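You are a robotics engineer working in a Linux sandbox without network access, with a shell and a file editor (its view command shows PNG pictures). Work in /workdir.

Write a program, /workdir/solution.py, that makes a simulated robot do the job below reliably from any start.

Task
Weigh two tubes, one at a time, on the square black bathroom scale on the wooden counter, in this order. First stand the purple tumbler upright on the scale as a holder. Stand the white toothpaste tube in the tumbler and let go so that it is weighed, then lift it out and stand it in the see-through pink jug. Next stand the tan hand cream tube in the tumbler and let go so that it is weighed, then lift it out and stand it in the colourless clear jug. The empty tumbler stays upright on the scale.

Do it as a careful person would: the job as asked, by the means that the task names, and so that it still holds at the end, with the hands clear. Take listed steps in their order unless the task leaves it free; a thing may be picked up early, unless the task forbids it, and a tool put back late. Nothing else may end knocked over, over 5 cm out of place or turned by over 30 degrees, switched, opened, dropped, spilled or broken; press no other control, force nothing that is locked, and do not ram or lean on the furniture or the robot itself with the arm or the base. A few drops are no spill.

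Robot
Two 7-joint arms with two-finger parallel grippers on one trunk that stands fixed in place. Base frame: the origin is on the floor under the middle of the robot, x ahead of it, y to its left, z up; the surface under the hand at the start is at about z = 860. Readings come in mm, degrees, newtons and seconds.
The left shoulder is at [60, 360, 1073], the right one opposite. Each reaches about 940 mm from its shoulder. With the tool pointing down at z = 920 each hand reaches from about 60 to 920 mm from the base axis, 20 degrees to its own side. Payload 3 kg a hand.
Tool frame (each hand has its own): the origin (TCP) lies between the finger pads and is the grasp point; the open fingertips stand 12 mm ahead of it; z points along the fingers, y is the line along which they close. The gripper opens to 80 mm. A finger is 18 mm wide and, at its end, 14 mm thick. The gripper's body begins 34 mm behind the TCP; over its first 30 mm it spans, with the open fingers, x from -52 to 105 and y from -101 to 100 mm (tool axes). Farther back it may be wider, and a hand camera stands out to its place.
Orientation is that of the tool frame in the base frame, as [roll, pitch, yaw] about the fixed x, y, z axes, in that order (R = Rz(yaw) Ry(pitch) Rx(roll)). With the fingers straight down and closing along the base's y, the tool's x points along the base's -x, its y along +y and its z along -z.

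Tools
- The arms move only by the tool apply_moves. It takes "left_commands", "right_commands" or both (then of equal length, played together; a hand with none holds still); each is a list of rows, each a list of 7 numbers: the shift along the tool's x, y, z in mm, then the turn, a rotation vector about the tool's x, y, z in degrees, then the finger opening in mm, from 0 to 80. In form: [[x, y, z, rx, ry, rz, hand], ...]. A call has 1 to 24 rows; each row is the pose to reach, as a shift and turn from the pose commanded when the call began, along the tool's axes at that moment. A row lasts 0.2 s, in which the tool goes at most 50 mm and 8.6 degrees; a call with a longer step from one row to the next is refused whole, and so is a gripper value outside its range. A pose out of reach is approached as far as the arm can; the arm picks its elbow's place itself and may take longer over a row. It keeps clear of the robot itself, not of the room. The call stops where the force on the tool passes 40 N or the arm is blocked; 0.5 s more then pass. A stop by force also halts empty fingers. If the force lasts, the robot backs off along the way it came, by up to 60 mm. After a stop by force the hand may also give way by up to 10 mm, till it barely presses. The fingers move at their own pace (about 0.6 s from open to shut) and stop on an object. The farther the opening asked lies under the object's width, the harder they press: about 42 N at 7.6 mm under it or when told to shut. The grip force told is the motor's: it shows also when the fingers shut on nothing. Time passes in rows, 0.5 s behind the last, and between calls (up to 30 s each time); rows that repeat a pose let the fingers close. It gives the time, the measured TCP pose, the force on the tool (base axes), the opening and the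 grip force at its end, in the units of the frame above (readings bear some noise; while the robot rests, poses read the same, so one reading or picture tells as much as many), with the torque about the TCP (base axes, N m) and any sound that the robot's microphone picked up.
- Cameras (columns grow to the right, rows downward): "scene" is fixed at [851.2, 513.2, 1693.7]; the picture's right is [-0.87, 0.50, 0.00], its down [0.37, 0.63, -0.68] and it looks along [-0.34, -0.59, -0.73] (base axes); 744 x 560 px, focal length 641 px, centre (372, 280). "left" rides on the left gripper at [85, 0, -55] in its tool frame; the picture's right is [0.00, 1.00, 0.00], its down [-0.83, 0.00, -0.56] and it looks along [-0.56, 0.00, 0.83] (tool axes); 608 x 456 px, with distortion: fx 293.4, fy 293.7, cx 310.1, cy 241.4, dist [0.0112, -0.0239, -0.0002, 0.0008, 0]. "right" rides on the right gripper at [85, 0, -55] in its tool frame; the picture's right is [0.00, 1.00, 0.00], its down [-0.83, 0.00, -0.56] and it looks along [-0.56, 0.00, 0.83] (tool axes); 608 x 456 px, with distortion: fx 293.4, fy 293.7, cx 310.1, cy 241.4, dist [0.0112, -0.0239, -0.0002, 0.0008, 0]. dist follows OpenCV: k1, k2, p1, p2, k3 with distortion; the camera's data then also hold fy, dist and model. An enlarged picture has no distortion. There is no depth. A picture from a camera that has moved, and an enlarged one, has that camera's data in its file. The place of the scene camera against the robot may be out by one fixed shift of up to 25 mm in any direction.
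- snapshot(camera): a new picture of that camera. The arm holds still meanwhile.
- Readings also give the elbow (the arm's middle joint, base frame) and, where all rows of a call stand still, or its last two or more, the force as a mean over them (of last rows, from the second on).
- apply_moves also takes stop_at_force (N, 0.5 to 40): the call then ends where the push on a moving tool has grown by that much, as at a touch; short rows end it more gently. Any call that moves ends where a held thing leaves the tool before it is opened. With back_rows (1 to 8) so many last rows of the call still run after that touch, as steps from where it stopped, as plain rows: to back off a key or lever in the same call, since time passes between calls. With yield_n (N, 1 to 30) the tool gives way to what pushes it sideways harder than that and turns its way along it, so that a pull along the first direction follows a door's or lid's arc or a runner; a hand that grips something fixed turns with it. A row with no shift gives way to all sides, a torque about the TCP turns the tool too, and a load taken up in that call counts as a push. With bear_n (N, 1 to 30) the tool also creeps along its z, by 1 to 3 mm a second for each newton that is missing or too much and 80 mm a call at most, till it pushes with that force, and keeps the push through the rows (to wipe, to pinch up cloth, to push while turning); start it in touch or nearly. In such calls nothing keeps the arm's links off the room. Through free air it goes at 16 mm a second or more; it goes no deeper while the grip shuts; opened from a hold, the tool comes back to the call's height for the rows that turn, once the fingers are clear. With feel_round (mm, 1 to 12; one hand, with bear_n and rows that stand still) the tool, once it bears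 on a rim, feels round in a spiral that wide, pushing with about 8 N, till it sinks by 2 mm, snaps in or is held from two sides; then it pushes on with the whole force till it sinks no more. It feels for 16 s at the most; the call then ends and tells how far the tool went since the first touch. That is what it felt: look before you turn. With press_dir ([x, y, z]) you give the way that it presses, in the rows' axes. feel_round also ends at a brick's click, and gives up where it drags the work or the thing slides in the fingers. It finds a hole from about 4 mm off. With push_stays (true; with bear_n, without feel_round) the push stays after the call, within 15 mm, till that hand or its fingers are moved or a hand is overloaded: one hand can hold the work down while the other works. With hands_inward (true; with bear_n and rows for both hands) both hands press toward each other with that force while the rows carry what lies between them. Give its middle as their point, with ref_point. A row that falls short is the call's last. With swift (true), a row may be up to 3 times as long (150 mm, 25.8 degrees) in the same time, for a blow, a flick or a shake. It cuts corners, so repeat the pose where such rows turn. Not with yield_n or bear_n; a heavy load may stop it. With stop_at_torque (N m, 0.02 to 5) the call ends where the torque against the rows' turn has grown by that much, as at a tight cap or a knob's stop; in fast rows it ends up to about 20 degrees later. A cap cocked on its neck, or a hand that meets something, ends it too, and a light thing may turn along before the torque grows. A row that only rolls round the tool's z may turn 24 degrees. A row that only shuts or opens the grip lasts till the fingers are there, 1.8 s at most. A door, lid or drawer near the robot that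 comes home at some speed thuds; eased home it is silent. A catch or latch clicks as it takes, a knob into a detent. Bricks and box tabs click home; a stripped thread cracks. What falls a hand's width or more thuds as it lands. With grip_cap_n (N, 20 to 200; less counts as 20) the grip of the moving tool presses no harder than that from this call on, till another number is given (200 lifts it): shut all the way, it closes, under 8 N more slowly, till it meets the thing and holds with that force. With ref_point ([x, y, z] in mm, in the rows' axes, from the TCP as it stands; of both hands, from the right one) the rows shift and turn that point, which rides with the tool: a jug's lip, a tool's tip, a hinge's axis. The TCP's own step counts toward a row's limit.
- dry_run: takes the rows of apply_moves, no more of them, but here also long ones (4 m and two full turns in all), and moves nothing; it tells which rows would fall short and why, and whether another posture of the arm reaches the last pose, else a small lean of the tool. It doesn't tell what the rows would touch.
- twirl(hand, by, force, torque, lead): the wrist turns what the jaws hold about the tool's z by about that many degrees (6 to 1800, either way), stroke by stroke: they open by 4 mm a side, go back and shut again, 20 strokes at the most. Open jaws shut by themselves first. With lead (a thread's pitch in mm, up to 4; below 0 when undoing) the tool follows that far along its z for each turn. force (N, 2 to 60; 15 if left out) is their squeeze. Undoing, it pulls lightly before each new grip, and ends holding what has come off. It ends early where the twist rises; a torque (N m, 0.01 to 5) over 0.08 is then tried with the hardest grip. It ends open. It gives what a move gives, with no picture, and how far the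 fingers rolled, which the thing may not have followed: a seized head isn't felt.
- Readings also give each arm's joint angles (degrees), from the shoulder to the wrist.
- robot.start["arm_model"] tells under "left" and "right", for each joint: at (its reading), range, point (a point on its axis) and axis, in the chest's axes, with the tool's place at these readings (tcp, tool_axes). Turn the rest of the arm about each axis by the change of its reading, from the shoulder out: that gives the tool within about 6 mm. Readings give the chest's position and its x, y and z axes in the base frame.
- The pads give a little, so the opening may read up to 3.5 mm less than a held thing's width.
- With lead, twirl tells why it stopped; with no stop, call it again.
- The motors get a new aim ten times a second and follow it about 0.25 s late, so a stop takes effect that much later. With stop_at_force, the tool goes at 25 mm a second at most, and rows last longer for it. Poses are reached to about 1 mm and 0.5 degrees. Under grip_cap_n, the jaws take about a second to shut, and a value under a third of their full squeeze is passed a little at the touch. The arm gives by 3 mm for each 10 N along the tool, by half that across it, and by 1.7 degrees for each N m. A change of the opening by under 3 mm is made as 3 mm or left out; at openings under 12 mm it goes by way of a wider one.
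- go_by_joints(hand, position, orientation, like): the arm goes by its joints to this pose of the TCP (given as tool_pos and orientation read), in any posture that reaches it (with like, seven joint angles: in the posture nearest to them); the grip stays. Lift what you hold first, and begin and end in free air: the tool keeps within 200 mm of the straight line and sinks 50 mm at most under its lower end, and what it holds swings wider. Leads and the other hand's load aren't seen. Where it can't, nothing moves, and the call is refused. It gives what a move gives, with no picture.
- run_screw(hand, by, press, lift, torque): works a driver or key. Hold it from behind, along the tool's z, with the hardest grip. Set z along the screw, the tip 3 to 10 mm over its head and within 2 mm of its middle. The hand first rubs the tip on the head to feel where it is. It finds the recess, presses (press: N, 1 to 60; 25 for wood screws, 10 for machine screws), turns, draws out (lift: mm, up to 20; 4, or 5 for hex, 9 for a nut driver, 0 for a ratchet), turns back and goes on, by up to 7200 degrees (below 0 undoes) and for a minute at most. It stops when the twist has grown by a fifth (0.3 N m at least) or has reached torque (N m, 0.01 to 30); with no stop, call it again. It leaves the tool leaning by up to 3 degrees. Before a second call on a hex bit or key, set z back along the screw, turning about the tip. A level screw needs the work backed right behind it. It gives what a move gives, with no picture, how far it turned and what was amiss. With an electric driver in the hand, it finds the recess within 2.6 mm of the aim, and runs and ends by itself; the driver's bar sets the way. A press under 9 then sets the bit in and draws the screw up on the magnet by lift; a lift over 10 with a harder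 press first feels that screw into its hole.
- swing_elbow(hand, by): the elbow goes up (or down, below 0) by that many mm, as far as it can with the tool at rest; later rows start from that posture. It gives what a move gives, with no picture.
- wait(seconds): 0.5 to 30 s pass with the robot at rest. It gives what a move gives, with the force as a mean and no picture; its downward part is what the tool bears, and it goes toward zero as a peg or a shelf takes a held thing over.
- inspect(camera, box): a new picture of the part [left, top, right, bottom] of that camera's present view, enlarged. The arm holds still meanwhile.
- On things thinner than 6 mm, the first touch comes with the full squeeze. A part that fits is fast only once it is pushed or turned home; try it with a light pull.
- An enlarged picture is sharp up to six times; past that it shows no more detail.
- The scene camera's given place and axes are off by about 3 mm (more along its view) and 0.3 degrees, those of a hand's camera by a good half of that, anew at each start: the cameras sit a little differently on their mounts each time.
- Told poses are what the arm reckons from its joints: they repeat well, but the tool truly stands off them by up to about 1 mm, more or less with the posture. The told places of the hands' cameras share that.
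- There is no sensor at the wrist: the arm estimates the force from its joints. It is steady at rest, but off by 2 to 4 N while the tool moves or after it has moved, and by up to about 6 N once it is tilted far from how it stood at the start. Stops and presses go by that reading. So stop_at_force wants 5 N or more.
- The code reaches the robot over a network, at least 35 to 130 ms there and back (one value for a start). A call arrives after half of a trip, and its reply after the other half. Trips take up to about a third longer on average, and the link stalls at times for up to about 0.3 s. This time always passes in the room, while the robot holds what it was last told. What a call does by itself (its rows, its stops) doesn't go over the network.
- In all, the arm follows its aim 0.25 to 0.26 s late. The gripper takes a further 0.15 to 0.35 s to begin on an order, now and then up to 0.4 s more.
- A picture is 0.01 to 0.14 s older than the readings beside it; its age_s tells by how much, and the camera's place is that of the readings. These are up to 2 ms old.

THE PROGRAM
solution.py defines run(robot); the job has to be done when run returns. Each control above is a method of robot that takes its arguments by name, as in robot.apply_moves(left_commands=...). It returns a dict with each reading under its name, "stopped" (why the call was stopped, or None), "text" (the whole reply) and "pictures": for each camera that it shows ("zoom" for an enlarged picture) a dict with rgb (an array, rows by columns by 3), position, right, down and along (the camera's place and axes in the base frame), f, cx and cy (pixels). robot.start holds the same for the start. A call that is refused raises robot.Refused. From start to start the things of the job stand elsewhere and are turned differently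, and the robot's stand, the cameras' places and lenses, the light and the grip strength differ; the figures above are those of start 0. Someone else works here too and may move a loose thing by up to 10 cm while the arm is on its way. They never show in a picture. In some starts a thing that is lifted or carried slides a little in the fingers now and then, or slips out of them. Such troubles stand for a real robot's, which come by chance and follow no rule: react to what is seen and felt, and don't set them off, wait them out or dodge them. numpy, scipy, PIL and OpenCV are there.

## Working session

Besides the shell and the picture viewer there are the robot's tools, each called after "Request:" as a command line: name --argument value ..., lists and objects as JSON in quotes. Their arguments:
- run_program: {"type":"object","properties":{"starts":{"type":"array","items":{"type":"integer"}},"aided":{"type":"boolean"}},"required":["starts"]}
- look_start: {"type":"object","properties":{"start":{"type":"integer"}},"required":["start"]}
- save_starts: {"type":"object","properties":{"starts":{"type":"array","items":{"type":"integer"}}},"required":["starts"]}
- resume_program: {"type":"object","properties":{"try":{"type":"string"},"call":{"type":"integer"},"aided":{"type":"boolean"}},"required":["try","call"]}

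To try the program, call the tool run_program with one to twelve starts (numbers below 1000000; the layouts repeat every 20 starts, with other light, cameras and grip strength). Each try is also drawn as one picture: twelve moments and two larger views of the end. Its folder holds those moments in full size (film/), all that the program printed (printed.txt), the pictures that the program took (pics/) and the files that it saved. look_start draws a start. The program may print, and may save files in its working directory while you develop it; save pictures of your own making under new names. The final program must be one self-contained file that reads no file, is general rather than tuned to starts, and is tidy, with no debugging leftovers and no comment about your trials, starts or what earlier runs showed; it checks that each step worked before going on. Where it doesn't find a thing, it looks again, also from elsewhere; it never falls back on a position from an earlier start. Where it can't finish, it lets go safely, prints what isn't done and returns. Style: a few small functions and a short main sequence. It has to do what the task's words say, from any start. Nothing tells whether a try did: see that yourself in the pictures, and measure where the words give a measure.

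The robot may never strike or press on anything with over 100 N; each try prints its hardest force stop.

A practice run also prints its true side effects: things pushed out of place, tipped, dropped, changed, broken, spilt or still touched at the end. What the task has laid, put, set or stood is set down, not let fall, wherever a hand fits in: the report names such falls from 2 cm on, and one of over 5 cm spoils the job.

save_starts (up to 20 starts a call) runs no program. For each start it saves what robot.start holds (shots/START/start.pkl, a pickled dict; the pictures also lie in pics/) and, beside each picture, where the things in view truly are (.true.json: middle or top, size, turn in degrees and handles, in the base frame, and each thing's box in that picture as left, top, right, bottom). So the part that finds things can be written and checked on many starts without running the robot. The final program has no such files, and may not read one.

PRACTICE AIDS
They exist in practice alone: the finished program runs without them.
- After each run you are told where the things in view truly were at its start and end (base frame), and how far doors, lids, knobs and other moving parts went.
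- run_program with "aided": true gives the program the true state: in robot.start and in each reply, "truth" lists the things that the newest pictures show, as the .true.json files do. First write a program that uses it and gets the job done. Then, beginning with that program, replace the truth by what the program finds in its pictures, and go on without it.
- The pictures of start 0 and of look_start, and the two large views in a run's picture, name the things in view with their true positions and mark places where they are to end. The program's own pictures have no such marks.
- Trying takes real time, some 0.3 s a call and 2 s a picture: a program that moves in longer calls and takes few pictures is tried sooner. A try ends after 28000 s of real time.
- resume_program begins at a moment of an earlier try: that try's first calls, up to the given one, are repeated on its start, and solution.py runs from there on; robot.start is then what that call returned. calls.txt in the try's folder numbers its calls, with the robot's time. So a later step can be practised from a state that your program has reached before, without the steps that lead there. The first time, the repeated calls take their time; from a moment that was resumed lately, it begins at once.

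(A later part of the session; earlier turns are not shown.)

```bash
cd /workdir && cat src/c_arm.py src/d_job.py
```

```text
# ---------------------------------------------------------------- moving

DOWN = turn(Y, 180)


def hand_boxes(opening):
    """Boxes (middle, half size) round the fingers, the gripper, its camera and the wrist."""
    side = opening / 2
    return np.array([[(0, side + 7, 0), (9, 7, 12)], [(0, -side - 7, 0), (9, 7, 12)],
                     [(0, side + 13, -24), (11, 13, 12)], [(0, -side - 13, -24), (11, 13, 12)],
                     [(0, 0, -47), (17, 101, 13)], [(0, 0, -85), (30, 101, 26)], [(-41, 0, -71), (11, 17, 22)],
                     [(93, 0, -71), (17, 20, 18)], [(55, 0, -92), (28, 12, 12)], [(0, 0, -190), (60, 60, 80)]])


def corners(boxes):
    return boxes[:, :1] + boxes[:, 1:] * grid([-1, 1], [-1, 1], [-1, 1])


def clearance(poses, boxes, points):
    """For each pose of the boxes, how far the nearest of the points lies outside them."""
    local = carry(np.float32(inv(poses)), np.float32(points))
    return np.min([(abs(local - middle) - half).max(-1).min(-1) for middle, half in np.float32(boxes)], 0)


class Arm:
    """One arm with its gripper and camera."""

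    def __init__(self, robot, side):
        self.robot, self.side = robot, side
        self.sign = 1 if side == "left" else -1
        self.shoulder = np.array([60, 360 * self.sign, 1073])
        self.opening, self.held, self.grip = 80, None, None
        self.note(robot.start)
        self.lens, self.wood = View(robot.start["pictures"][side], wood=0), None
        self.mount = self.lens.camera @ self.pose

    def note(self, reply):
        self.pose = shift(reply[self.side + "_tool_pos"])
        self.pose[:3, :3] = Rotation.from_euler("xyz", reply[self.side + "_orientation"], degrees=True).as_matrix()
        self.gap = reply[self.side + "_opening"]

    def angles(self, poses):
        """Yaw, pitch and roll from fingers down, and how far the yaw is from the wrist's middle."""
        angles = Rotation.from_matrix((poses @ DOWN)[..., :3, :3]).as_euler("ZYX", degrees=True)
        out = place(poses) - self.shoulder
        middle = np.degrees(np.arctan2(out[..., 1], out[..., 0])) - 45 * self.sign
        twist = (angles[..., 0] - middle + 180) % 360 - 180
        angles[..., 0] = middle + twist
        return angles, abs(twist)

    def strain(self, poses):
        """A cost that grows toward the ends of the arm's reach and of the wrist's turn."""
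        along = poses[:, :3, 2]
        back = self.shoulder - place(poses) + 210 * along
        across = unit(back - along * (back * along).sum(1, keepdims=True))
        slack = np.minimum(702 - norm(back - 88 * across, axis=1), 2 * (160 - self.angles(poses)[1]))
        return np.where(slack > 0, np.maximum(80 - slack, 0) ** 2 / 200, np.inf)

    def path(self, goals, step, degrees):
        """Poses from here through the goals, the wrist turning within its range."""
        stops = [np.append(place(pose), self.angles(pose)[0]) for pose in (self.pose, *goals)]
        rows = []
        for start, end in zip(stops, stops[1:]):
            count = int(max(norm((end - start)[:3]) / step, abs(end - start)[3:].sum() / degrees)) + 1
            rows.extend(np.linspace(start, end, count + 1)[1:])
        rows = np.array(rows)
        return shift(rows[:, :3]) @ turn(Rotation.from_euler("ZYX", rows[:, 3:], degrees=True).as_rotvec(True)) @ DOWN

    def commands(self, poses):
        steps = inv(self.pose) @ poses
        turns = Rotation.from_matrix(steps[:, :3, :3]).as_rotvec(degrees=True)
        rows = np.column_stack([place(steps), turns, [self.opening] * len(steps)])
        return {self.side + "_commands": rows.tolist()}

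    def reaches(self, *goals):
        try:
            return "short" not in self.robot.dry_run(**self.commands(self.path(goals, 400, 60)))["text"]
        except self.robot.Refused:
            return False

    def send(self, poses, **options):
        reply = self.robot.apply_moves(**self.commands(poses), **options)
        self.note(reply)
        if self.held and (self.gap < 1.5 or "left the tool" in (reply["stopped"] or "")):
            thing, self.held = self.held, None
            thing.pose = None
            raise Setback(f"the {thing.name} slipped from the fingers")
        return not reply["stopped"]

    def feel(self, *goals, step=30, **options):
        """Go through the goals; tell whether the way was free."""
        poses = self.path(goals, step, 6)
        for part in np.array_split(poses, (len(poses) + 23) // 24):
            if not self.send(part, **options):
                return False
            if np.any(np.array(apart(self.pose, part[-1])) > (12, 3)):
                raise Setback(f"the {self.side} arm cannot reach that far")
        return True

    def move(self, *goals, **options):
        if not self.feel(*goals, **options):
            raise Setback(f"the {self.side} hand met something")

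    def jaws(self, opening):
        self.opening = opening
        self.send(np.array([self.pose] * 2))

    def lower(self, goal):
        """Go down till the held thing bears; tell whether that was at about the goal's height."""
        if self.feel(lift(14) @ goal, step=6, stop_at_force=8):
            self.feel(lift(-10) @ goal, step=1.5, stop_at_force=5)
        return self.pose[2, 3] - goal[2, 3] < 18

    def let_go(self):
        thing, self.held = self.held, None
        self.jaws(opening_for(thing, self.grip))
        self.move(lift(thing.points()[:, 2].max() + 60 - self.pose[2, 3]) @ self.pose, step=15)

    def parts(self):
        return [carry(self.pose, box) for box in corners(hand_boxes(self.gap))]

    def look(self, hands, target=None):
        """A view from the hand's camera, enlarged round the target if that is far off and in sight."""
        if target is not None:
            seen = carry(self.mount @ inv(self.pose), target[None])[0]
            middle, size = self.lens.pixels(seen), np.array(self.lens.depth.shape[::-1])
            if seen[2] > 300 and np.all((middle > 0) & (middle < size)):
                half = size * 90 / seen[2]
                box = np.int32([*np.maximum(middle - half, 0), *np.minimum(middle + half, size)])
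                reply = self.robot.inspect(camera=self.side, box=box.tolist())
                return View(reply["pictures"]["zoom"], hands, self.wood)
        view = View(self.robot.snapshot(camera=self.side)["pictures"][self.side], hands, self.wood)
        self.wood = view.wood
        return view

    def go_to(self, post):
        """Go, high over everything, to a post: x, y and yaw for the left arm, z and lean."""
        x, y, z, yaw, lean = post
        goal = shift([x, y * self.sign, z]) @ turn(Z, yaw * self.sign) @ turn(Y, 180 - lean)
        if apart(self.pose, goal)[0] > 5:
            self.move(lift(max(1110 - self.pose[2, 3], 0)) @ self.pose, goal, step=40)


# ---------------------------------------------------------------- the job

PARKED = (430, 500, 1230, -70, 18)
LOOKOUTS = ((430, 140, 1170, 0, 10), (610, 60, 1220, 0, -15), (600, 340, 1200, -30, -10))
SURE, LIKELY = 0.33, 0.18
SCALE, BENCH = "scale", "counter"


def opening_for(thing, grip):
    """How far to open the fingers round a thing: only a little at a tube's flat end."""
    return 36 if thing.cap and grip[2, 3] > thing.height - 20 else 80


class Job:
    """What is known of the things on the counter, and the steps that move them."""

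    def __init__(self, robot, tumbler, jugs, tubes):
        self.tumbler, self.jugs, self.things, self.scale = tumbler, jugs, [tumbler, *jugs, *tubes], None
        self.arms = [Arm(robot, "left"), Arm(robot, "right")]

    def others(self, thing):
        return [t for t in self.things if t is not thing and t.pose is not None]

    def ground(self, points):
        """The height of the counter or the scale under these points."""
        local = carry(inv(self.scale), points)
        return COUNTER + SCALE_HEIGHT * (abs(local[..., :2]).max(-1) < SCALE_HALF_SIDE)

    def spots(self, holder):
        """Where a thing's foot may be set down in or on the holder."""
        if holder is SCALE:
            way = (self.arms[0].shoulder - place(self.scale)) * (1, 1, 0)
            return place(self.scale)[None] + unit(way) * np.clip(norm(way) - 790, 0, 118)
        if holder is BENCH:
            return place(self.scale) + grid(range(-70, 60, 40), range(220, 600, 40), [-SCALE_HEIGHT])
        return place(holder.pose)[None] + Z * VESSEL_FLOOR

    def stands(self, thing, holder):
        off = place(thing.pose) - self.spots(holder)[0]
        width, lean = (30, 10) if holder is SCALE else (holder.radius - 10, 20)
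        return norm(off[:2]) < width and abs(off[2]) < 15 and tilt(thing.pose) < lean

    def guesses(self, thing):
        """Families of poses in which the thing may rest, each with its freedom."""
        spots = grid(range(400, 900, 9), range(-560, 480, 9), [0])
        spots[:, 2] = self.ground(spots)
        for other in self.others(thing) if thing.cap else ():
            spots = spots[norm((spots - other.middle())[:, :2], axis=1) > other.radius + 8]
        spins = turn(Z, range(0, 180, 30) if thing.cap else 0)
        jugs = np.array([jug.pose for jug in self.jugs if thing.cap and jug.pose is not None])
        floors = chain(jugs, shift(grid(range(-27, 28, 9), range(-27, 28, 9), [VESSEL_FLOOR])))
        yield chain(np.concatenate([shift(spots), floors]), spins), LEVEL
        if thing.cap and self.tumbler.pose is not None:
            yield chain(self.tumbler.pose, lift(VESSEL_FLOOR), turn(Z, range(0, 180, 5))), FIXED
        if len(jugs):
            slants = [shift([-lean * 0.7, 0, 5 + lean * 0.25]) @ turn(Y, lean) for lean in range(7, 45, 7)]
            yield chain(jugs, turn(Z, range(0, 360, 15)), np.array(slants), spins), FREE
        yield chain(shift(spots), turn(Z, range(0, 360, 15)), thing.lying()), FREE

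    def find(self, thing, views):
        """Search the whole counter for the thing; tell whether it was found."""
        for view in views:
            view.cover(self.others(thing))
        best = LIKELY
        for guesses, freedom in self.guesses(thing):
            pose, quality = search(thing, guesses, views, freedom)
            if quality > best:
                thing.pose, best = pose, quality
            if best > SURE:
                break
        return best > LIKELY

    def in_tumbler(self, thing, pose):
        if not thing.cap or self.tumbler.pose is None:
            return False
        local = place(inv(self.tumbler.pose) @ pose)
        return norm(local[:2]) < 35 and local[2] < 50

    def survey(self, needed):
        """Find the scale and the things, from further lookouts until the needed ones are seen."""
        views, missing = [], sorted(self.things, key=lambda thing: bool(thing.cap) and thing not in needed)
        for arm in self.arms:
            arm.go_to(PARKED)
            arm.jaws(80)
        for lookout in LOOKOUTS:
            for arm in self.arms:
                for post in (lookout, PARKED):
                    arm.go_to(post)
                    views.append(arm.look(arm.parts()))
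            if self.scale is None:
                scale, quality = find_scale(views)
                if quality < 0.7:
                    continue
                self.scale = scale
            missing = [thing for thing in missing if not self.find(thing, views)]
            if not set(missing) & set(needed):
                return
        raise Setback("I cannot see the " + (SCALE if self.scale is None else next(t for t in missing if t in needed).name))

    def track(self, thing, views, span=24, freedom=LEVEL):
        """Find the thing again near where it was; tell whether it was found."""
        if self.in_tumbler(thing, thing.pose):
            before = self.tumbler.pose
            if not self.track(self.tumbler, views):
                return False
            if apart(before, self.tumbler.pose)[0] > 8:
                thing.pose = shift(place(self.tumbler.pose - before)) @ thing.pose
            span, freedom = 0, FIXED
        for view in views:
            view.cover(self.others(thing))
        steps = range(-span, span + 1, 6)
        spins = turn(Z, range(-90, 90, 30) if span and thing.cap and tilt(thing.pose) < 30 else 0)
        guesses = chain(shift(grid(steps, steps, [0])), about(place(thing.pose), spins), thing.pose)
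        pose, quality = search(thing, guesses, views, freedom, tries=3)
        if quality > LIKELY:
            thing.pose = pose
        return quality > LIKELY

    def look(self, thing=None):
        """A view from each hand, of the thing if one is given."""
        hands = [part for arm in self.arms for part in arm.parts()]
        return [arm.look(hands, thing and thing.middle()) for arm in self.arms]

    def cost(self, arm, tools, opening, obstacles):
        """How awkward these tool poses are to come down to; infinite where they cannot be had."""
        boxes = hand_boxes(opening)
        cost = arm.strain(tools) + arm.strain(lift(130) @ tools)
        tips = carry(tools, corners(boxes).reshape(-1, 3))
        behind = tips[..., 0] > self.scale[0, 3] + SCALE_HALF_SIDE + 50
        cost[(tips[..., 2] < self.ground(tips) + 1 + 300 * behind).any(1)] = np.inf
        for other in obstacles:
            open_ = np.isfinite(cost)
            room = np.min([clearance(lift(up) @ tools[open_], boxes, other.points()) for up in (0, 30, 60)], 0)
            cost[open_] += np.where(room > 0, np.maximum(30 - room, 0) ** 2 / 20, np.inf)
        return cost

    def grasps(self, thing):
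        """Tool poses that grip the thing, the grips they give once shut, and what each costs."""
        if tilt(thing.pose) < 55:
            depth = np.clip(thing.height - 119, 6, 14) if thing.cap else 11
            spins = turn(Z, range(0, 360, 180 if thing.cap else 15))
            grips = chain(lift(thing.height - depth), spins, turn(Y, 180 - np.arange(-24, 33, 8)))
            return thing.pose @ grips, grips, 15 * (1 - grips[:, 2, 2] ** 2)
        heading = np.degrees(np.arctan2(thing.pose[1, 2], thing.pose[0, 2]))
        found = []
        for share, skew, lean, side in grid([0.4, 0.55, 0.7, 0.86], range(-30, 31, 15), [22, 30, 38, 46], [0, 180]):
            middle = place(thing.pose @ lift(share * thing.height))
            middle[2] = max(middle[2] + 2, self.ground(middle[None])[0] + 17)
            tool = shift(middle) @ turn(Z, heading) @ turn(Y, 180 + lean) @ turn(Z, side)
            if thing.size(share * thing.height)[1] > 6.5:
                found.append((about(middle, turn(Z, skew)) @ tool, inv(thing.pose) @ tool,
                              abs(skew) + 20 * share + (46 - lean) / 4))
        return map(np.array, zip(*found))

    def placings(self, arm, thing, grip, holder):
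        """Costs and tool poses that stand the thing, held in this grip, at the holder: the best few."""
        spots = self.spots(holder)
        if holder is BENCH:
            taken = np.vstack([other.points() for other in self.others(thing)])
            spots = spots[norm(spots[:, None, :2] - taken[:, :2], axis=-1).min(1) > 55]
        spin = np.degrees(np.arctan2(thing.pose[1, 0], thing.pose[0, 0]))
        tools = chain(shift(spots), turn(Z, spin + np.arange(0, 360, 30 if holder is BENCH else 10)), grip)
        distance, angle = apart(tools, thing.pose @ grip)
        obstacles = [other for other in self.others(thing) if other is not holder]
        costs = self.cost(arm, tools, opening_for(thing, grip), obstacles) + distance / 50 + angle / 15
        return [(costs[i], tools[i]) for i in costs.argsort()[:3] if np.isfinite(costs[i])]

    def plan(self, thing, holder):
        """The arm, its pose on the thing and its grip by which to take the thing to the holder, or None."""
        tools, grips, extra = self.grasps(thing)
        opening = opening_for(thing, grips[0])
        extra[clearance(tools, hand_boxes(opening), thing.points()) < 0] = np.inf
        options = []
        for arm in self.arms:
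            costs = self.cost(arm, tools, opening, self.others(thing)) + extra
            options += [(costs[i] + cost, arm, i, goal) for i in costs.argsort()[:16] if np.isfinite(costs[i])
                        for cost, goal in self.placings(arm, thing, grips[i], holder)]
        for _, arm, i, goal in sorted(options, key=lambda option: option[0])[:30]:
            self.arms[arm is self.arms[0]].go_to(PARKED)
            if arm.reaches(lift(100) @ tools[i], tools[i], lift(100) @ goal, goal):
                return arm, inv(thing.pose) @ tools[i], grips[i]
        return None

    def travel(self, arm, goal):
        """Go up, over and down to the goal: clear of everything, and not over other things with a load."""
        if norm((goal - arm.pose)[:2, 3]) < 20 and apart(arm.pose, goal)[1] < 10:
            return arm.move(goal, step=15)
        way = np.array([arm.pose, *arm.path([goal], 20 if arm.held else 35, 5.5)])
        if arm.held:
            sideways = unit(np.cross(place(goal - arm.pose), Z))
            bow = np.outer(np.sin(np.linspace(0, np.pi, len(way))), sideways)
            way = min((shift(bow * size) @ way for size in range(-100, 101, 20)), key=lambda w: self.risk(arm, w))
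        points = np.vstack([other.points() for other in self.others(arm.held)])
        for level in goal[2, 3] + np.arange(0, 250, 12):
            way[:, 2, 3] = np.maximum(way[:, 2, 3], level)
            room = clearance(way, hand_boxes(arm.gap), points).min()
            if arm.held:
                loads = way @ inv(arm.grip)
                half = (arm.held.radius, arm.held.radius, arm.held.height / 2)
                lowest = carry(loads, arm.held.hull)[..., 2].min() - COUNTER - SCALE_HEIGHT
                room = min(room, lowest, clearance(loads, [[half * Z, half]], points).min())
            if room > 15:
                break
        return arm.move(*way, goal, step=25 if arm.held else 40)

    def risk(self, arm, way):
        """A cost for the length of a way and for carrying a load near other things or the counter's edge."""
        track = place(way)[:, :2]
        cost = norm(np.diff(track, axis=0), axis=1).sum()
        cost += np.maximum(self.scale[0, 3] - 70 - track[:, 0], 0).sum()
        for other in self.others(arm.held):
            room = norm(track - other.pose[:2, 3], axis=1) - other.radius
            cost += np.maximum(70 - room, 0).sum() * (room[[0, -1]].min() > 0)
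        return cost

    def pick(self, thing, arm, approach, grip):
        """Come down on the thing, looking at it on the way, and grip it."""
        arm.jaws(opening_for(thing, grip))
        for height in (60, 26, 26, 26):
            tool = thing.pose @ approach
            self.travel(arm, lift(thing.points()[:, 2].max() + height - tool[2, 3]) @ tool)
            seen = self.track(thing, self.look(thing))
            distance, angle = apart(tool, thing.pose @ approach)
            if not seen or distance > 20 or angle > 25:
                raise Setback(f"the {thing.name} is not where it was")
            if height < 60 and distance < 4:
                break
        arm.move(thing.pose @ approach, step=6, stop_at_force=8)
        arm.jaws(0)
        width = 2 * thing.size(grip[2, 3])[int(abs(grip[1, 1]) > 0.7)]
        if not max(0.5 * width, 1.5) < arm.gap < width + 14:
            arm.jaws(opening_for(thing, grip))
            raise Setback(f"the fingers missed the {thing.name}")
        arm.held, arm.grip = thing, grip

    def aim(self, arm, holder):
        """The tool pose that stands the held thing at the holder."""
        arm.held.pose = arm.pose @ inv(arm.grip)
        for _, goal in self.placings(arm, arm.held, arm.grip, holder):
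            if arm.reaches(lift(100) @ goal, goal):
                return goal
        raise Setback(f"there is no room to set the {arm.held.name} down")

    def put(self, arm, holder):
        """Carry the held thing over the holder, aim by sight, lower it until it bears and let go."""
        thing, vessel = arm.held, isinstance(holder, Thing)
        rise = lift(holder.height + 20 if vessel else 40)
        goal = self.aim(arm, holder)
        for _ in range(6):
            self.travel(arm, rise @ goal)
            thing.pose = arm.pose @ inv(arm.grip)
            views = self.look(thing)
            self.track(thing, views, span=0, freedom=FREE)
            arm.grip = inv(thing.pose) @ arm.pose
            if vessel and not self.track(holder, views, span=108):
                raise Setback(f"the {holder.name} is not where it was")
            goal = self.aim(arm, holder)
            if norm((goal @ inv(arm.grip) - thing.pose)[:2, 3]) < 6:
                arm.move(rise @ goal)
                if arm.lower(goal):
                    thing.pose = goal @ inv(arm.grip)
                    return arm.let_go()
        raise Setback(f"the {thing.name} would not go down")

    def withdraw(self):
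        """Set down what is held on a free part of the counter, and park both hands."""
        for arm in sorted(self.arms, key=lambda arm: not arm.held):
            if arm.held:
                self.put(arm, BENCH)
            arm.go_to(PARKED)

    def transfer(self, thing, holder):
        """Take the thing to the holder, or first to the counter if it must be gripped anew."""
        for goal in (BENCH,) if thing.cap and tilt(thing.pose) >= 55 else (holder, BENCH):
            plan = self.plan(thing, goal)
            if plan:
                self.pick(thing, *plan)
                self.put(plan[0], goal)
                if not self.track(thing, self.look(thing)) or goal is holder and not self.stands(thing, holder):
                    raise Setback(f"the {thing.name} did not stay where it was put")
                return goal is holder
        raise Setback(f"there is no way to grip the {thing.name}")

    def stand(self, thing, holder):
        """Stand the thing in or on the holder, looking round afresh after each setback."""
        tumbler, lost = self.tumbler, False
        for _ in range(8):
            try:
                if lost:
                    self.withdraw()
                    self.survey({thing, holder, tumbler})
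                    lost = False
                if holder is tumbler and not self.stands(tumbler, SCALE):
                    self.transfer(tumbler, SCALE)
                elif self.transfer(thing, holder):
                    return
            except Setback as setback:
                print(f"Looking again: {setback}.")
                lost = True
        raise Setback(f"the {thing.name} does not stand in or on the {getattr(holder, 'name', holder)}")


def run(robot):
    tumbler = Thing("tumbler", [(0, 23, 23), (8, 26, 26), (104, 30, 30)], "purple")
    toothpaste = Thing("toothpaste", [(0, 17.5, 17.5), (18, 17.5, 17.5), (20, 18.5, 18.5), (150, 27, 0.7)],
                       "white", "teal")
    cream = Thing("hand cream", [(0, 17, 17), (18, 17, 17), (20, 19, 19), (125, 27, 0.7)], "tan", "brown")
    pink = Thing("pink jug", [(0, 47, 47), (114, 63.5, 63.5)], "pink")
    clear = Thing("clear jug", [(0, 39, 39), (113, 53.5, 53.5)], "clear")
    job = Job(robot, tumbler, (pink, clear), (toothpaste, cream))
    try:
        job.survey(job.things)
        job.stand(tumbler, SCALE)
        for tube, jug in ((toothpaste, pink), (cream, clear)):
            job.stand(tube, tumbler)
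            robot.wait(seconds=3)
            job.stand(tube, jug)
        job.survey({tumbler})
        for thing, holder in ((tumbler, SCALE), (toothpaste, pink), (cream, clear)):
            if not job.stands(thing, holder):
                job.stand(thing, holder)
        job.withdraw()
        print("Done.")
    except Setback as setback:
        print(f"Not done: {setback}.")
```

```bash
cd /workdir && cat dev/debug.py dev/drops.py dev/ed.py build.sh; cat dev/rep.py dev/ev.py; ls runs
```

```text
# ======== development wrapper
import pickle as _pk, builtins as _bi, time as _time, traceback as _tb
_LOG = dict(views=[], events=[]); _T = {}; _S = dict(t=0); _COLLECT = False
_NAME = {'tumbler': 'tumbler', 'toothpaste': 'toothpaste tube', 'hand cream': 'hand cream tube', 'pink jug': 'pink', 'clear jug': 'clear'}
_HT = {'tumbler': 104, 'toothpaste tube': 150, 'hand cream tube': 125, 'pink': 114, 'clear': 113}
def _p(*a): _bi.print(f"{_S['t']:6.1f}", *a, file=open('out.txt', 'a'))
def print(*a): _bi.print(*a); _p('##', *a)
class _Proxy:
    def __init__(s, r): s.r = r; s.start = r.start; s.Refused = r.Refused; s.up(r.start)
    def up(s, r):
        _S['t'] = r.get('time', _S['t'])
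        for t in r.get('truth') or []:
            n = t['name']
            if n == 'water mug': n = 'pink' if t['size'][1] > 115 else 'clear'
            _T[n] = t
    def __getattr__(s, k):
        def f(**kw):
            if k == 'apply_moves' and _S.get('drop') and 'stop_at_force' not in kw:
                (key, rows), = [(a, b) for a, b in kw.items() if a.endswith('_commands')]
                if rows[0][6] == 0 and len(rows) > 3:
                    n = int(_S.pop('drop') * len(rows)); rows = [r[:6] + [0 if i < n else 80] for i, r in enumerate(rows)][:n + 4]
                    s.r.apply_moves(**{key: rows}); kw = {key: [[0] * 7] * 4}; _p('DROP', n, len(rows))
            r = getattr(s.r, k)(**kw); s.up(r)
            if r.get('stopped'): _p('   stop', r['stopped'][:70], r.get('left_tool_pos') if 'left_commands' in kw else r.get('right_tool_pos'))
            if k == 'dry_run' and 'short' in r['text']: _p('   dry', r['text'][:150])
            elif 'out of reach' in r['text']: _p('   reach', [l for l in r['text'].split('\n') if 'out of reach' in l][0][:150])
            return r
        return f
_vi = View.__init__
def _vinit(s, pic, hands=(), wood=None):
    _vi(s, pic, hands, wood); s.id = len(_LOG['views']); _LOG['views'].append((pic, hands, s.wood))
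View.__init__ = _vinit
def _err(thing, pose):
    t = _T.get(_NAME[thing.name])
    if not t: return ''
    c = np.array(t['centre'], float); y = np.radians(t['yaw'])
    if 'jug' in thing.name: c[:2] -= 18.3 * np.array([np.cos(y), np.sin(y)])
    d = place(pose @ lift(thing.height / 2)) - c
    yaw = (np.degrees(np.arctan2(pose[1, 0], pose[0, 0])) - t['yaw'] + 90) % 180 - 90
    return f"err {d[0]:.1f} {d[1]:.1f} {d[2]:.1f}" + (f" yaw {yaw:.0f}" if thing.cap else '') + f" tilt {tilt(pose):.1f}/{t.get('tilt')} true {c.astype(int)}"
_search = search
def search(thing, guesses, views, free, tries=6):
    t0 = _time.time(); pose, q = _search(thing, guesses, views, free, tries)
    _p(f"   see {thing.name} n{len(guesses)} v{views[0].id}+{len(views)} {'free' if free is FREE else 'fix' if free is FIXED else ''} q{q:.2f}", _err(thing, pose), f"{_time.time()-t0:.0f}s")
    t = _T.get(_NAME[thing.name])
    if _COLLECT and t and t.get('tilt', 0) < 4:
        c = np.array(t['centre'], float); y = np.radians(t['yaw'])
        if 'jug' in thing.name: c[:2] -= 18.3 * np.array([np.cos(y), np.sin(y)])
        ref = thing.pose if thing.pose is not None else pose
        y0 = np.degrees(np.arctan2(ref[1, 0], ref[0, 0]))
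        return shift(c) @ turn(Z, y0 + ((t['yaw'] - y0 + 90) % 180 - 90) * bool(thing.cap)) @ lift(-thing.height / 2), 0.5
    return pose, q
def _wrap(cls, name, show):
    f = getattr(cls, name)
    def g(s, *a, **k):
        pre = show(s, *a, **k); r = f(s, *a, **k)
        if pre: pre(r)
        return r
    setattr(cls, name, g)
def _ev(kind):
    def show(s, thing, views, **k):
        _LOG['events'].append(dict(kind=kind, name=thing.name, poses={t.name: t.pose for t in s.things}, views=[v.id for v in views], k=k, truth=dict(_T), scale=s.scale,
                                   held={a.side: (a.held.name, a.pose, a.grip) for a in s.arms if a.held}))
    return show
_wrap(Job, 'track', _ev('track')); _wrap(Job, 'find', _ev('find'))
_wrap(Job, 'plan', lambda s, t, h: lambda r: _p('plan', t.name, '->', getattr(h, 'name', h), r and (r[0].side, place(t.pose @ r[1]).round(), r[0].angles(t.pose @ r[1])[0].round())))
_wrap(Job, 'aim', lambda s, a, h: lambda r: _p('aim', a.held.name, '->', getattr(h, 'name', h), place(r).round(), a.angles(r)[0].round(), 'gap', a.gap))
_wrap(Arm, 'lower', lambda s, g: lambda r: _p('lower', r, f"{s.pose[2,3]-g[2,3]:.1f}", 'gap', s.gap, _T.get(_NAME[s.held.name], {}).get('foot_top_z')))
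_wrap(Job, 'pick', lambda s, t, a, *r: lambda r: _p('picked', t.name, 'gap', a.gap, _err(t, a.pose @ inv(a.grip))))
_DROPS = {}
def _arm_drop(s, arm, holder):
    key = (arm.held.name, getattr(holder, 'name', holder))
    if key in _DROPS: _S['drop'] = _DROPS.pop(key)
_wrap(Job, 'put', _arm_drop)
_run = run
def run(robot):
    try: _run(_Proxy(robot))
    except Exception: _p(_tb.format_exc()); raise
    finally: _pk.dump(_LOG, open('log.pkl', 'wb'))
import random as _rd
_DROPS.update({k: _rd.uniform(0.35, 0.9) for k in [('tumbler', 'scale'), ('toothpaste', 'tumbler'), ('hand cream', 'clear jug')]})
A,B,C,D,G=['/workdir/'+p for p in('src/a_head.py','src/b_see.py','src/c_arm.py','src/d_job.py','dev/debug.py')]
def sub(p,a,b):
    s=open(p).read(); assert s.count(a)>=1,(p,a); open(p,'w').write(s.replace(a,b))
#!/bin/bash
cd /workdir; cat src/[a-d]_*.py "$@" > solution.py; python -c "import ast;ast.parse(open('solution.py').read())" && wc -l solution.py
from data import *
import time
_src=''.join(open(f).read() for f in sorted(glob.glob('/workdir/src/[a-d]_*.py')))
exec(_src)
NAME = {'tumbler': 'tumbler', 'toothpaste': 'toothpaste tube', 'hand cream': 'hand cream tube', 'pink jug': 'pink', 'clear jug': 'clear'}
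def load(run): return pickle.load(open(f'/workdir/runs/{run}/log.pkl','rb'))
def things():
    import re,textwrap
    body=_src[_src.index('def run(robot):'):]
    body=body[body.index('\n')+1:body.index('    job = ')]
    d={};exec(textwrap.dedent(body),globals(),d)
    return {t.name:t for t in d.values() if isinstance(t,Thing)}
def truepose(T,th):
    t=T[NAME[th.name]];c=np.array(t['centre'],float);y=np.radians(t['yaw'])
    if 'jug' in th.name: c[:2]-=18.3*np.array([np.cos(y),np.sin(y)])
    return shift(c)@turn(Z,t['yaw'])@lift(-th.height/2)
def yawof(p): return np.degrees(np.arctan2(p[1,0],p[0,0]))
def overlay(pic,th,pose,col,im=None,S=1):
    return draw(pic,[carry(pose,np.vstack([r,r[:1]])) for r in (th.ring(z)[0] for z in (0,th.sections[1,0],th.height))],col,S,im)
from rep import *
import collections, multiprocessing as mp
cv2.setNumThreads(1)
def kind(e):
    t=e['truth'][NAME[e['name']]]
    if any(h[0]==e['name'] for h in e['held'].values()): return 'held'
    if t.get('tilt',0)>4: return 'fallen'
    if e['name'] in('toothpaste','hand cream'): return {860:'bench',864:'jug',888:'tumb'}[min((860,864,888),key=lambda z:abs(z-t['foot_top_z'][0]))]
    if e['held']: return 'holder'
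    return 'free'
def setup(L,e,cache={}):
    TH=things();job=Job.__new__(Job);job.things=[TH[n] for n in('tumbler','pink jug','clear jug','toothpaste','hand cream')];job.scale=e['scale'];job.tumbler=job.things[0];job.jugs=job.things[1:3]
    if e['k'].pop('free',0): e['k']['freedom']=FREE
    if 'freedom' in e['k']: e['k']['freedom']=FREE
    for n,p in e['poses'].items(): TH[n].pose=p
    return job,TH[e['name']],[View(*L['views'][i]) for i in e['views']]
def one(run):
    import rep
    L=load(run);res=[];orig=rep.search;last={}
    def spy(*a,**k): r=orig(*a,**k);last['r']=r;return r
    rep.search=spy
    for i,e in enumerate(L['events']):
        if e['kind']!='track' or NAME[e['name']] not in e['truth']: continue
        k=kind(e)
        if k=='fallen': continue
        job,th,V=setup(L,e);tp=truepose(e['truth'],th)
        if norm(place(tp-th.pose))>25: continue
        job.track(th,V,**e['k']);p,q=last['r']
        foot=place(p-tp);top=place((p-tp)@lift(th.height))
        if k=='held': last['foot']=foot
        if k=='holder' and 'foot' in last: top=foot-last['foot']
        res.append((e['name'][:5]+' '+k,run[4:],i,q,norm(foot[:2]),norm(top[:2]),foot[2],abs((yawof(p)-yawof(tp)+90)%180-90) if th.cap else 0,tilt(p)))
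    rep.search=orig
    return res
if __name__=='__main__':
    runs=[r.split('/')[-1] for pat in sys.argv[1:] for r in sorted(glob.glob('/workdir/runs/'+pat))]
    R=sum(mp.Pool(2).map(one,runs,1),[]);G=collections.defaultdict(list)
    for r in R: G[r[0]].append(r)
    for k in sorted(G):
        a=np.array([r[3:] for r in G[k]]);w=G[k][a[:,0].argmin()];w2=G[k][a[:,1].argmax()]
        f=lambda c:f"{np.median(abs(a[:,c])):.1f}/{abs(a[:,c]).max():.1f}"
        print(f"{k:13s} n{len(a):3d} q min {a[:,0].min():.2f} med {np.median(a[:,0]):.2f} foot {f(1)} top {f(2)} z {f(3)} yaw {f(4)} tilt {f(5)} worst {w[1]}:{w[2]} {w2[1]}:{w2[2]}")
002_start0
003_start0
004_start1
004_start2
004_start3
004_start4
004_start5
004_start6
005_start1
005_start10
005_start11
005_start12
005_start13
005_start14
005_start16
005_start19
005_start2
005_start7
005_start8
005_start9
006_start10
006_start2
006_start5
006_start6
006_start8
007_start0
007_start11
008_start11
008_start14
008_start19
008_start2
008_start5
008_start8
009_start1
009_start3
009_start4
009_start6
```

```bash
cd /workdir && for s in 1 3 4 6; do echo "=== $s"; grep -v "see " runs/009_start$s/out.txt | cut -c1-200 | head -50; done
```

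```text
=== 1
  24.5 plan tumbler -> scale ('right', array([657., -93., 953.]), array([ 0., -0.,  0.]))
  60.1 picked tumbler gap 60.6 err -0.7 0.1 -0.6 tilt 0.2/0 true [655 -92 912]
  60.1 aim tumbler -> scale [ 609. -217.  977.] [ 0. -0.  0.] gap 60.6
  60.1 DROP 5 9
  65.2 ## Looking again: the tumbler slipped from the fingers.
  86.8 plan tumbler -> scale None
  86.8 plan tumbler -> counter None
  86.8 ## Looking again: there is no way to grip the tumbler.
 133.5 plan tumbler -> scale ('left', array([645., -56., 892.]), array([-75., -22.,   0.]))
 175.2 picked tumbler gap 56.2 err 2.1 -8.8 1.2 tilt 87.7/88 true [639 -41 889]
 175.2 aim tumbler -> scale [ 607. -217.  926.] [-177.   66.    0.] gap 56.2
 184.4 aim tumbler -> scale [ 602. -216.  915.] [-178.   66.   -1.] gap 56.2
 190.5    stop stopped in row 12 (left hand): the force on the tool changed by as muc [602.0, -216.7, 916.9]
 190.5 lower True 1.7 gap 56.2 [883.0, 990.0]
 203.1 plan toothpaste -> tumbler ('right', array([673., 107., 996.]), array([ 81., -32.,  -0.]))
 216.5 picked toothpaste gap 8.8 err 0.1 -2.7 0.2 yaw -4 tilt 0.3/1 true [671 108 935]
 216.5 aim toothpaste -> tumbler [ 609. -216. 1024.] [ 75. -32.   0.] gap 8.8
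 216.5 DROP 7 11
 222.3 ## Looking again: the toothpaste slipped from the fingers.
 243.9 plan toothpaste -> counter ('right', array([523.,  83., 877.]), array([173.,  46.,   0.]))
 290.2 picked toothpaste gap 41.3 err -0.5 1.4 0.4 yaw 2 tilt 96.9/96 true [553  81 873]
 290.2 aim toothpaste -> counter [617.  72. 964.] [ 62. -51.   0.] gap 41.3
 300.7 aim toothpaste -> counter [613.  72. 960.] [ 63. -51.  -2.] gap 41.3
 306.7    stop stopped in row 10 (right hand): the force on the tool changed by as mu [612.4, 71.8, 964.1]
 306.7 lower True 4.4 gap 41.3 [860.0, 1011.0]
 310.3 plan toothpaste -> tumbler ('right', array([618.,  78., 996.]), array([-39., -32.,   0.]))
 325.3 picked toothpaste gap 8.8 err 1.4 -2.6 -0.4 yaw 1 tilt 0.4/1 true [617  80 935]
 325.3 aim toothpaste -> tumbler [ 608. -218. 1024.] [-39. -32.  -0.] gap 8.8
 331.7 aim toothpaste -> tumbler [ 612. -221. 1021.] [-39. -32.  -1.] gap 8.8
 341.1    stop stopped in row 11 (right hand): the force on the tool changed by as mu [611.5, -221.6, 1023.4]
 341.1 lower True 2.0 gap 8.8 [888.0, 1038.0]
 348.3 plan toothpaste -> pink jug ('right', array([ 611., -222., 1024.]), array([-45., -32.,   0.]))
 356.6 picked toothpaste gap 8.6 err 1.7 -3.0 0.5 yaw -5 tilt 0.4/1 true [ 609 -220  963]
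 356.6 aim toothpaste -> pink jug [ 807.  -41. 1000.] [ 15. -32.   0.] gap 8.6
 361.6 aim toothpaste -> pink jug [807. -40. 997.] [ 26. -32.  -1.] gap 8.6
 371.7    stop stopped in row 11 (right hand): the force on the tool changed by as mu [807.6, -39.5, 1000.4]
 371.7 lower True 3.1 gap 8.6 [864.0, 1014.0]
 379.4 plan hand cream -> tumbler ('left', array([589., 188., 979.]), array([-49., -32.,  -0.]))
 390.4 picked hand cream gap 7.8 err -0.2 -0.0 0.1 yaw -0 tilt 0.3/1 true [587 187 923]
 390.4    dry left hand would fall short: row 2, 3 (row 2: joint 1 at its end (1 is at the shoulder); short by 66.0 mm and 0.0 degrees; another posture of the arm r
 390.4    dry left hand would fall short: row 2, 3 (row 2: joint 1 at its end (1 is at the shoulder); short by 72.0 mm and 2.0 degrees; another posture of the arm r
 390.4    dry left hand would fall short: row 2, 3 (row 2: joint 1 at its end (1 is at the shoulder); short by 62.0 mm and 1.0 degrees; another posture of the arm r
 390.4 ## Looking again: there is no room to set the hand cream down.
 390.4 aim hand cream -> counter [620. 278. 979.] [-47. -32.  -0.] gap 7.8
 393.5 aim hand cream -> counter [619. 281. 979.] [-47. -33.   0.] gap 7.8
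 399.7    stop stopped in row 12 (left hand): the force on the tool changed by as muc [618.3, 280.8, 979.7]
 399.7 lower True 0.5 gap 7.8 [860.0, 986.0]
 425.2 plan hand cream -> tumbler ('left', array([622., 281., 979.]), array([-44., -32.,   0.]))
 452.4 picked hand cream gap 8.1 err 0.9 -0.5 -1.4 yaw -3 tilt 0.1/1 true [619 279 923]
 452.4    dry left hand would fall short: row 2, 3 (row 2: joint 1 at its end (1 is at the shoulder); short by 69.0 mm and 0.0 degrees; another posture of the arm r
=== 3
  23.8 plan tumbler -> scale ('right', array([543., -26., 953.]), array([45.,  0.,  0.]))
  57.1 picked tumbler gap 61.6 err 1.6 1.1 0.4 tilt 0.2/1 true [544 -25 912]
  57.1 aim tumbler -> scale [ 603. -214.  977.] [45. -0.  0.] gap 61.6
  57.1 DROP 10 14
  62.7 ## Looking again: the tumbler slipped from the fingers.
  84.0 plan tumbler -> scale ('right', array([ 615., -178.,  977.]), array([-0., -0.,  0.]))
 112.3 picked tumbler gap 61.2 err -1.5 0.4 -0.6 tilt 0.3/0 true [ 618 -179  936]
 112.3 aim tumbler -> scale [ 603. -214.  977.] [0. 0. 0.] gap 61.2
 114.3 aim tumbler -> scale [ 603. -214.  975.] [-0. -1.  0.] gap 61.2
 119.9    stop stopped in row 12 (right hand): the force on the tool changed by as mu [603.1, -214.5, 976.5]
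 119.9 lower True 1.6 gap 61.2 [884.0, 989.0]
 122.8 plan toothpaste -> tumbler ('right', array([536., 118., 996.]), array([86., -8.,  0.]))
 135.1 picked toothpaste gap 7.9 err -0.5 0.1 0.3 yaw 2 tilt 0.3/1 true [535 117 935]
 135.1 aim toothpaste -> tumbler [ 604. -213. 1024.] [90. -8.  0.] gap 7.9
 135.1 DROP 10 14
 141.4 ## Looking again: the toothpaste slipped from the fingers.
 163.7 plan toothpaste -> counter None
 163.7 ## Looking again: there is no way to grip the toothpaste.
 210.1 plan toothpaste -> counter None
 210.1 ## Looking again: there is no way to grip the toothpaste.
 256.5 plan toothpaste -> counter None
 256.5 ## Looking again: there is no way to grip the toothpaste.
 302.9 plan toothpaste -> counter None
 302.9 ## Looking again: there is no way to grip the toothpaste.
 349.4 plan toothpaste -> counter None
 349.4 ## Looking again: there is no way to grip the toothpaste.
 395.8 plan toothpaste -> counter None
 395.8 ## Looking again: there is no way to grip the toothpaste.
 442.2 plan toothpaste -> counter None
 442.2 ## Looking again: there is no way to grip the toothpaste.
 442.2 ## Not done: the toothpaste does not stand in or on the tumbler.
=== 4
  23.9 plan tumbler -> scale ('right', array([594., -99., 953.]), array([ 0., -0.,  0.]))
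  56.1 picked tumbler gap 61.6 err -0.4 0.1 0.5 tilt 0.1/0 true [595 -98 912]
  56.1 aim tumbler -> scale [ 609. -217.  977.] [-0.  0.  0.] gap 61.6
  56.1 DROP 6 10
  61.1 ## Looking again: the tumbler slipped from the fingers.
  82.8 plan tumbler -> scale ('right', array([ 619., -163.,  977.]), array([ 0., -0.,  0.]))
 112.2 picked tumbler gap 61.4 err -0.8 -0.6 -0.9 tilt 0.1/0 true [ 621 -162  936]
 112.2 aim tumbler -> scale [ 609. -217.  977.] [-0.  0.  0.] gap 61.4
 114.3 aim tumbler -> scale [ 610. -216.  976.] [-0.  0. -0.] gap 61.4
 120.3    stop stopped in row 12 (right hand): the force on the tool changed by as mu [609.8, -215.8, 976.1]
 120.3 lower True -0.3 gap 61.4 [884.0, 989.0]
 123.1 plan toothpaste -> tumbler ('right', array([583.,  52., 996.]), array([39., -8.,  0.]))
 134.2 picked toothpaste gap 8.3 err -0.7 -0.8 0.0 yaw 1 tilt 0.1/0 true [585  53 935]
 134.2 aim toothpaste -> tumbler [ 609. -216. 1024.] [45. -8.  0.] gap 8.3
 134.2 DROP 18 22
 141.5 ## Looking again: the toothpaste slipped from the fingers.
 161.5 plan toothpaste -> counter ('left', array([623., -28., 877.]), array([-87., -22.,  -0.]))
 204.2 picked toothpaste gap 36.5 err -0.5 -0.2 -2.0 yaw -1 tilt 95.1/96 true [622 -13 873]
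 204.2 aim toothpaste -> counter [617.  -5. 920.] [-142.   73.    0.] gap 36.5
 212.2 aim toothpaste -> counter [614.  30. 920.] [-143.   73.   -1.] gap 36.3
 214.4 aim toothpaste -> counter [615.  30. 920.] [-143.   73.   -1.] gap 36.3
 220.8    stop stopped in row 12 (left hand): the force on the tool changed by as muc [614.1, 30.7, 920.0]
 220.8 lower True -0.1 gap 36.3 [860.0, 1011.0]
 233.1 plan toothpaste -> tumbler ('right', array([617.,  34., 996.]), array([117., -16.,   0.]))
 245.8 picked toothpaste gap 8.6 err -2.1 4.7 0.6 yaw -0 tilt 0.3/1 true [616  30 935]
 245.8 aim toothpaste -> tumbler [ 609. -216. 1024.] [105. -16.  -0.] gap 8.6
 251.2 aim toothpaste -> tumbler [ 614. -217. 1031.] [104. -17.   2.] gap 7.5
 261.5    stop stopped in row 16 (right hand): the force on the tool changed by as mu [614.5, -216.6, 1028.5]
 261.5 lower True -2.4 gap 7.5 [888.0, 1039.0]
 268.4 plan toothpaste -> pink jug ('right', array([ 611., -214., 1024.]), array([109., -32.,  -0.]))
 277.2 picked toothpaste gap 8.6 err -1.1 5.6 0.5 yaw 5 tilt 0.1/1 true [ 613 -220  963]
 277.2 aim toothpaste -> pink jug [ 800.  -41. 1000.] [ 29. -32.  -0.] gap 8.6
 282.1 aim toothpaste -> pink jug [ 796.  -38. 1001.] [ 30. -32.  -1.] gap 8.6
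 292.4    stop stopped in row 14 (right hand): the force on the tool changed by as mu [796.2, -38.1, 1000.4]
 292.4 lower True -0.5 gap 8.5 [864.0, 1014.0]
 295.6 plan hand cream -> tumbler ('right', array([572., 135., 979.]), array([ 17., -16.,   0.]))
 306.2 picked hand cream gap 7.4 err 0.1 -0.1 -0.3 yaw -2 tilt 0.0/0 true [574 138 923]
 306.2 aim hand cream -> tumbler [ 611. -214. 1007.] [  5. -16.   0.] gap 7.4
 313.1 aim hand cream -> tumbler [ 613. -216. 1007.] [  5. -12.  -1.] gap 7.4
 314.8 aim hand cream -> tumbler [ 613. -216. 1008.] [  5. -12.  -1.] gap 7.4
 324.5    stop stopped in row 12 (right hand): the force on the tool changed by as mu [613.5, -215.6, 1008.1]
 324.5 lower True 0.1 gap 7.4 [887.0, 1016.0]
 334.9 plan hand cream -> clear jug ('left', array([ 609., -217., 1007.]), array([ -3., -32.,  -0.]))
 347.7 picked hand cream gap 8.0 err 3.3 -0.5 -0.5 yaw -7 tilt 0.2/2 true [ 606 -217  951]
 347.7 aim hand cream -> clear jug [745. 170. 983.] [ -3. -32.   0.] gap 8.0
 347.7 DROP 8 12
 353.6 ## Looking again: the hand cream slipped from the fingers.
 375.7 plan hand cream -> counter None
 375.7 ## Looking again: there is no way to grip the hand cream.
 424.0 plan hand cream -> counter None
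=== 6
  23.7 plan tumbler -> scale ('right', array([577., -68., 953.]), array([45.,  0.,  0.]))
  55.4 picked tumbler gap 61.5 err -1.4 -1.7 0.5 tilt 0.1/0 true [576 -66 912]
  55.4 aim tumbler -> scale [ 609. -217.  977.] [45.  0.  0.] gap 61.5
  55.4 DROP 10 13
  60.6 ## Looking again: the tumbler slipped from the fingers.
  80.5 plan tumbler -> scale ('right', array([ 621., -195.,  977.]), array([ 0., -0.,  0.]))
 108.7 picked tumbler gap 61.4 err -1.2 -0.5 0.0 tilt 0.2/0 true [ 619 -194  936]
 108.7 aim tumbler -> scale [ 609. -217.  977.] [-0.  0.  0.] gap 61.4
 110.5 aim tumbler -> scale [ 610. -215.  976.] [-0.  0. -0.] gap 61.4
 116.5    stop stopped in row 13 (right hand): the force on the tool changed by as mu [610.8, -215.4, 977.2]
 116.5 lower True 0.8 gap 61.4 [884.0, 988.0]
 119.4 plan toothpaste -> tumbler ('right', array([603.,  58., 996.]), array([63., -8.,  0.]))
 130.9 picked toothpaste gap 7.5 err 2.0 1.2 0.4 yaw -0 tilt 0.1/1 true [601  59 935]
 130.9 aim toothpaste -> tumbler [ 611. -217. 1024.] [63. -8.  0.] gap 7.5
 130.9 DROP 11 15
 137.4 ## Looking again: the toothpaste slipped from the fingers.
 157.7 plan toothpaste -> counter None
 157.7 ## Looking again: there is no way to grip the toothpaste.
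 204.0 plan toothpaste -> counter None
 204.0 ## Looking again: there is no way to grip the toothpaste.
 250.7 plan toothpaste -> counter None
 250.7 ## Looking again: there is no way to grip the toothpaste.
 297.1 plan toothpaste -> counter None
 297.1 ## Looking again: there is no way to grip the toothpaste.
 343.4 plan toothpaste -> counter None
 343.4 ## Looking again: there is no way to grip the toothpaste.
 389.9 plan toothpaste -> counter None
 389.9 ## Looking again: there is no way to grip the toothpaste.
 436.4 plan toothpaste -> counter None
 436.4 ## Looking again: there is no way to grip the toothpaste.
 436.4 ## Not done: the toothpaste does not stand in or on the tumbler.
```

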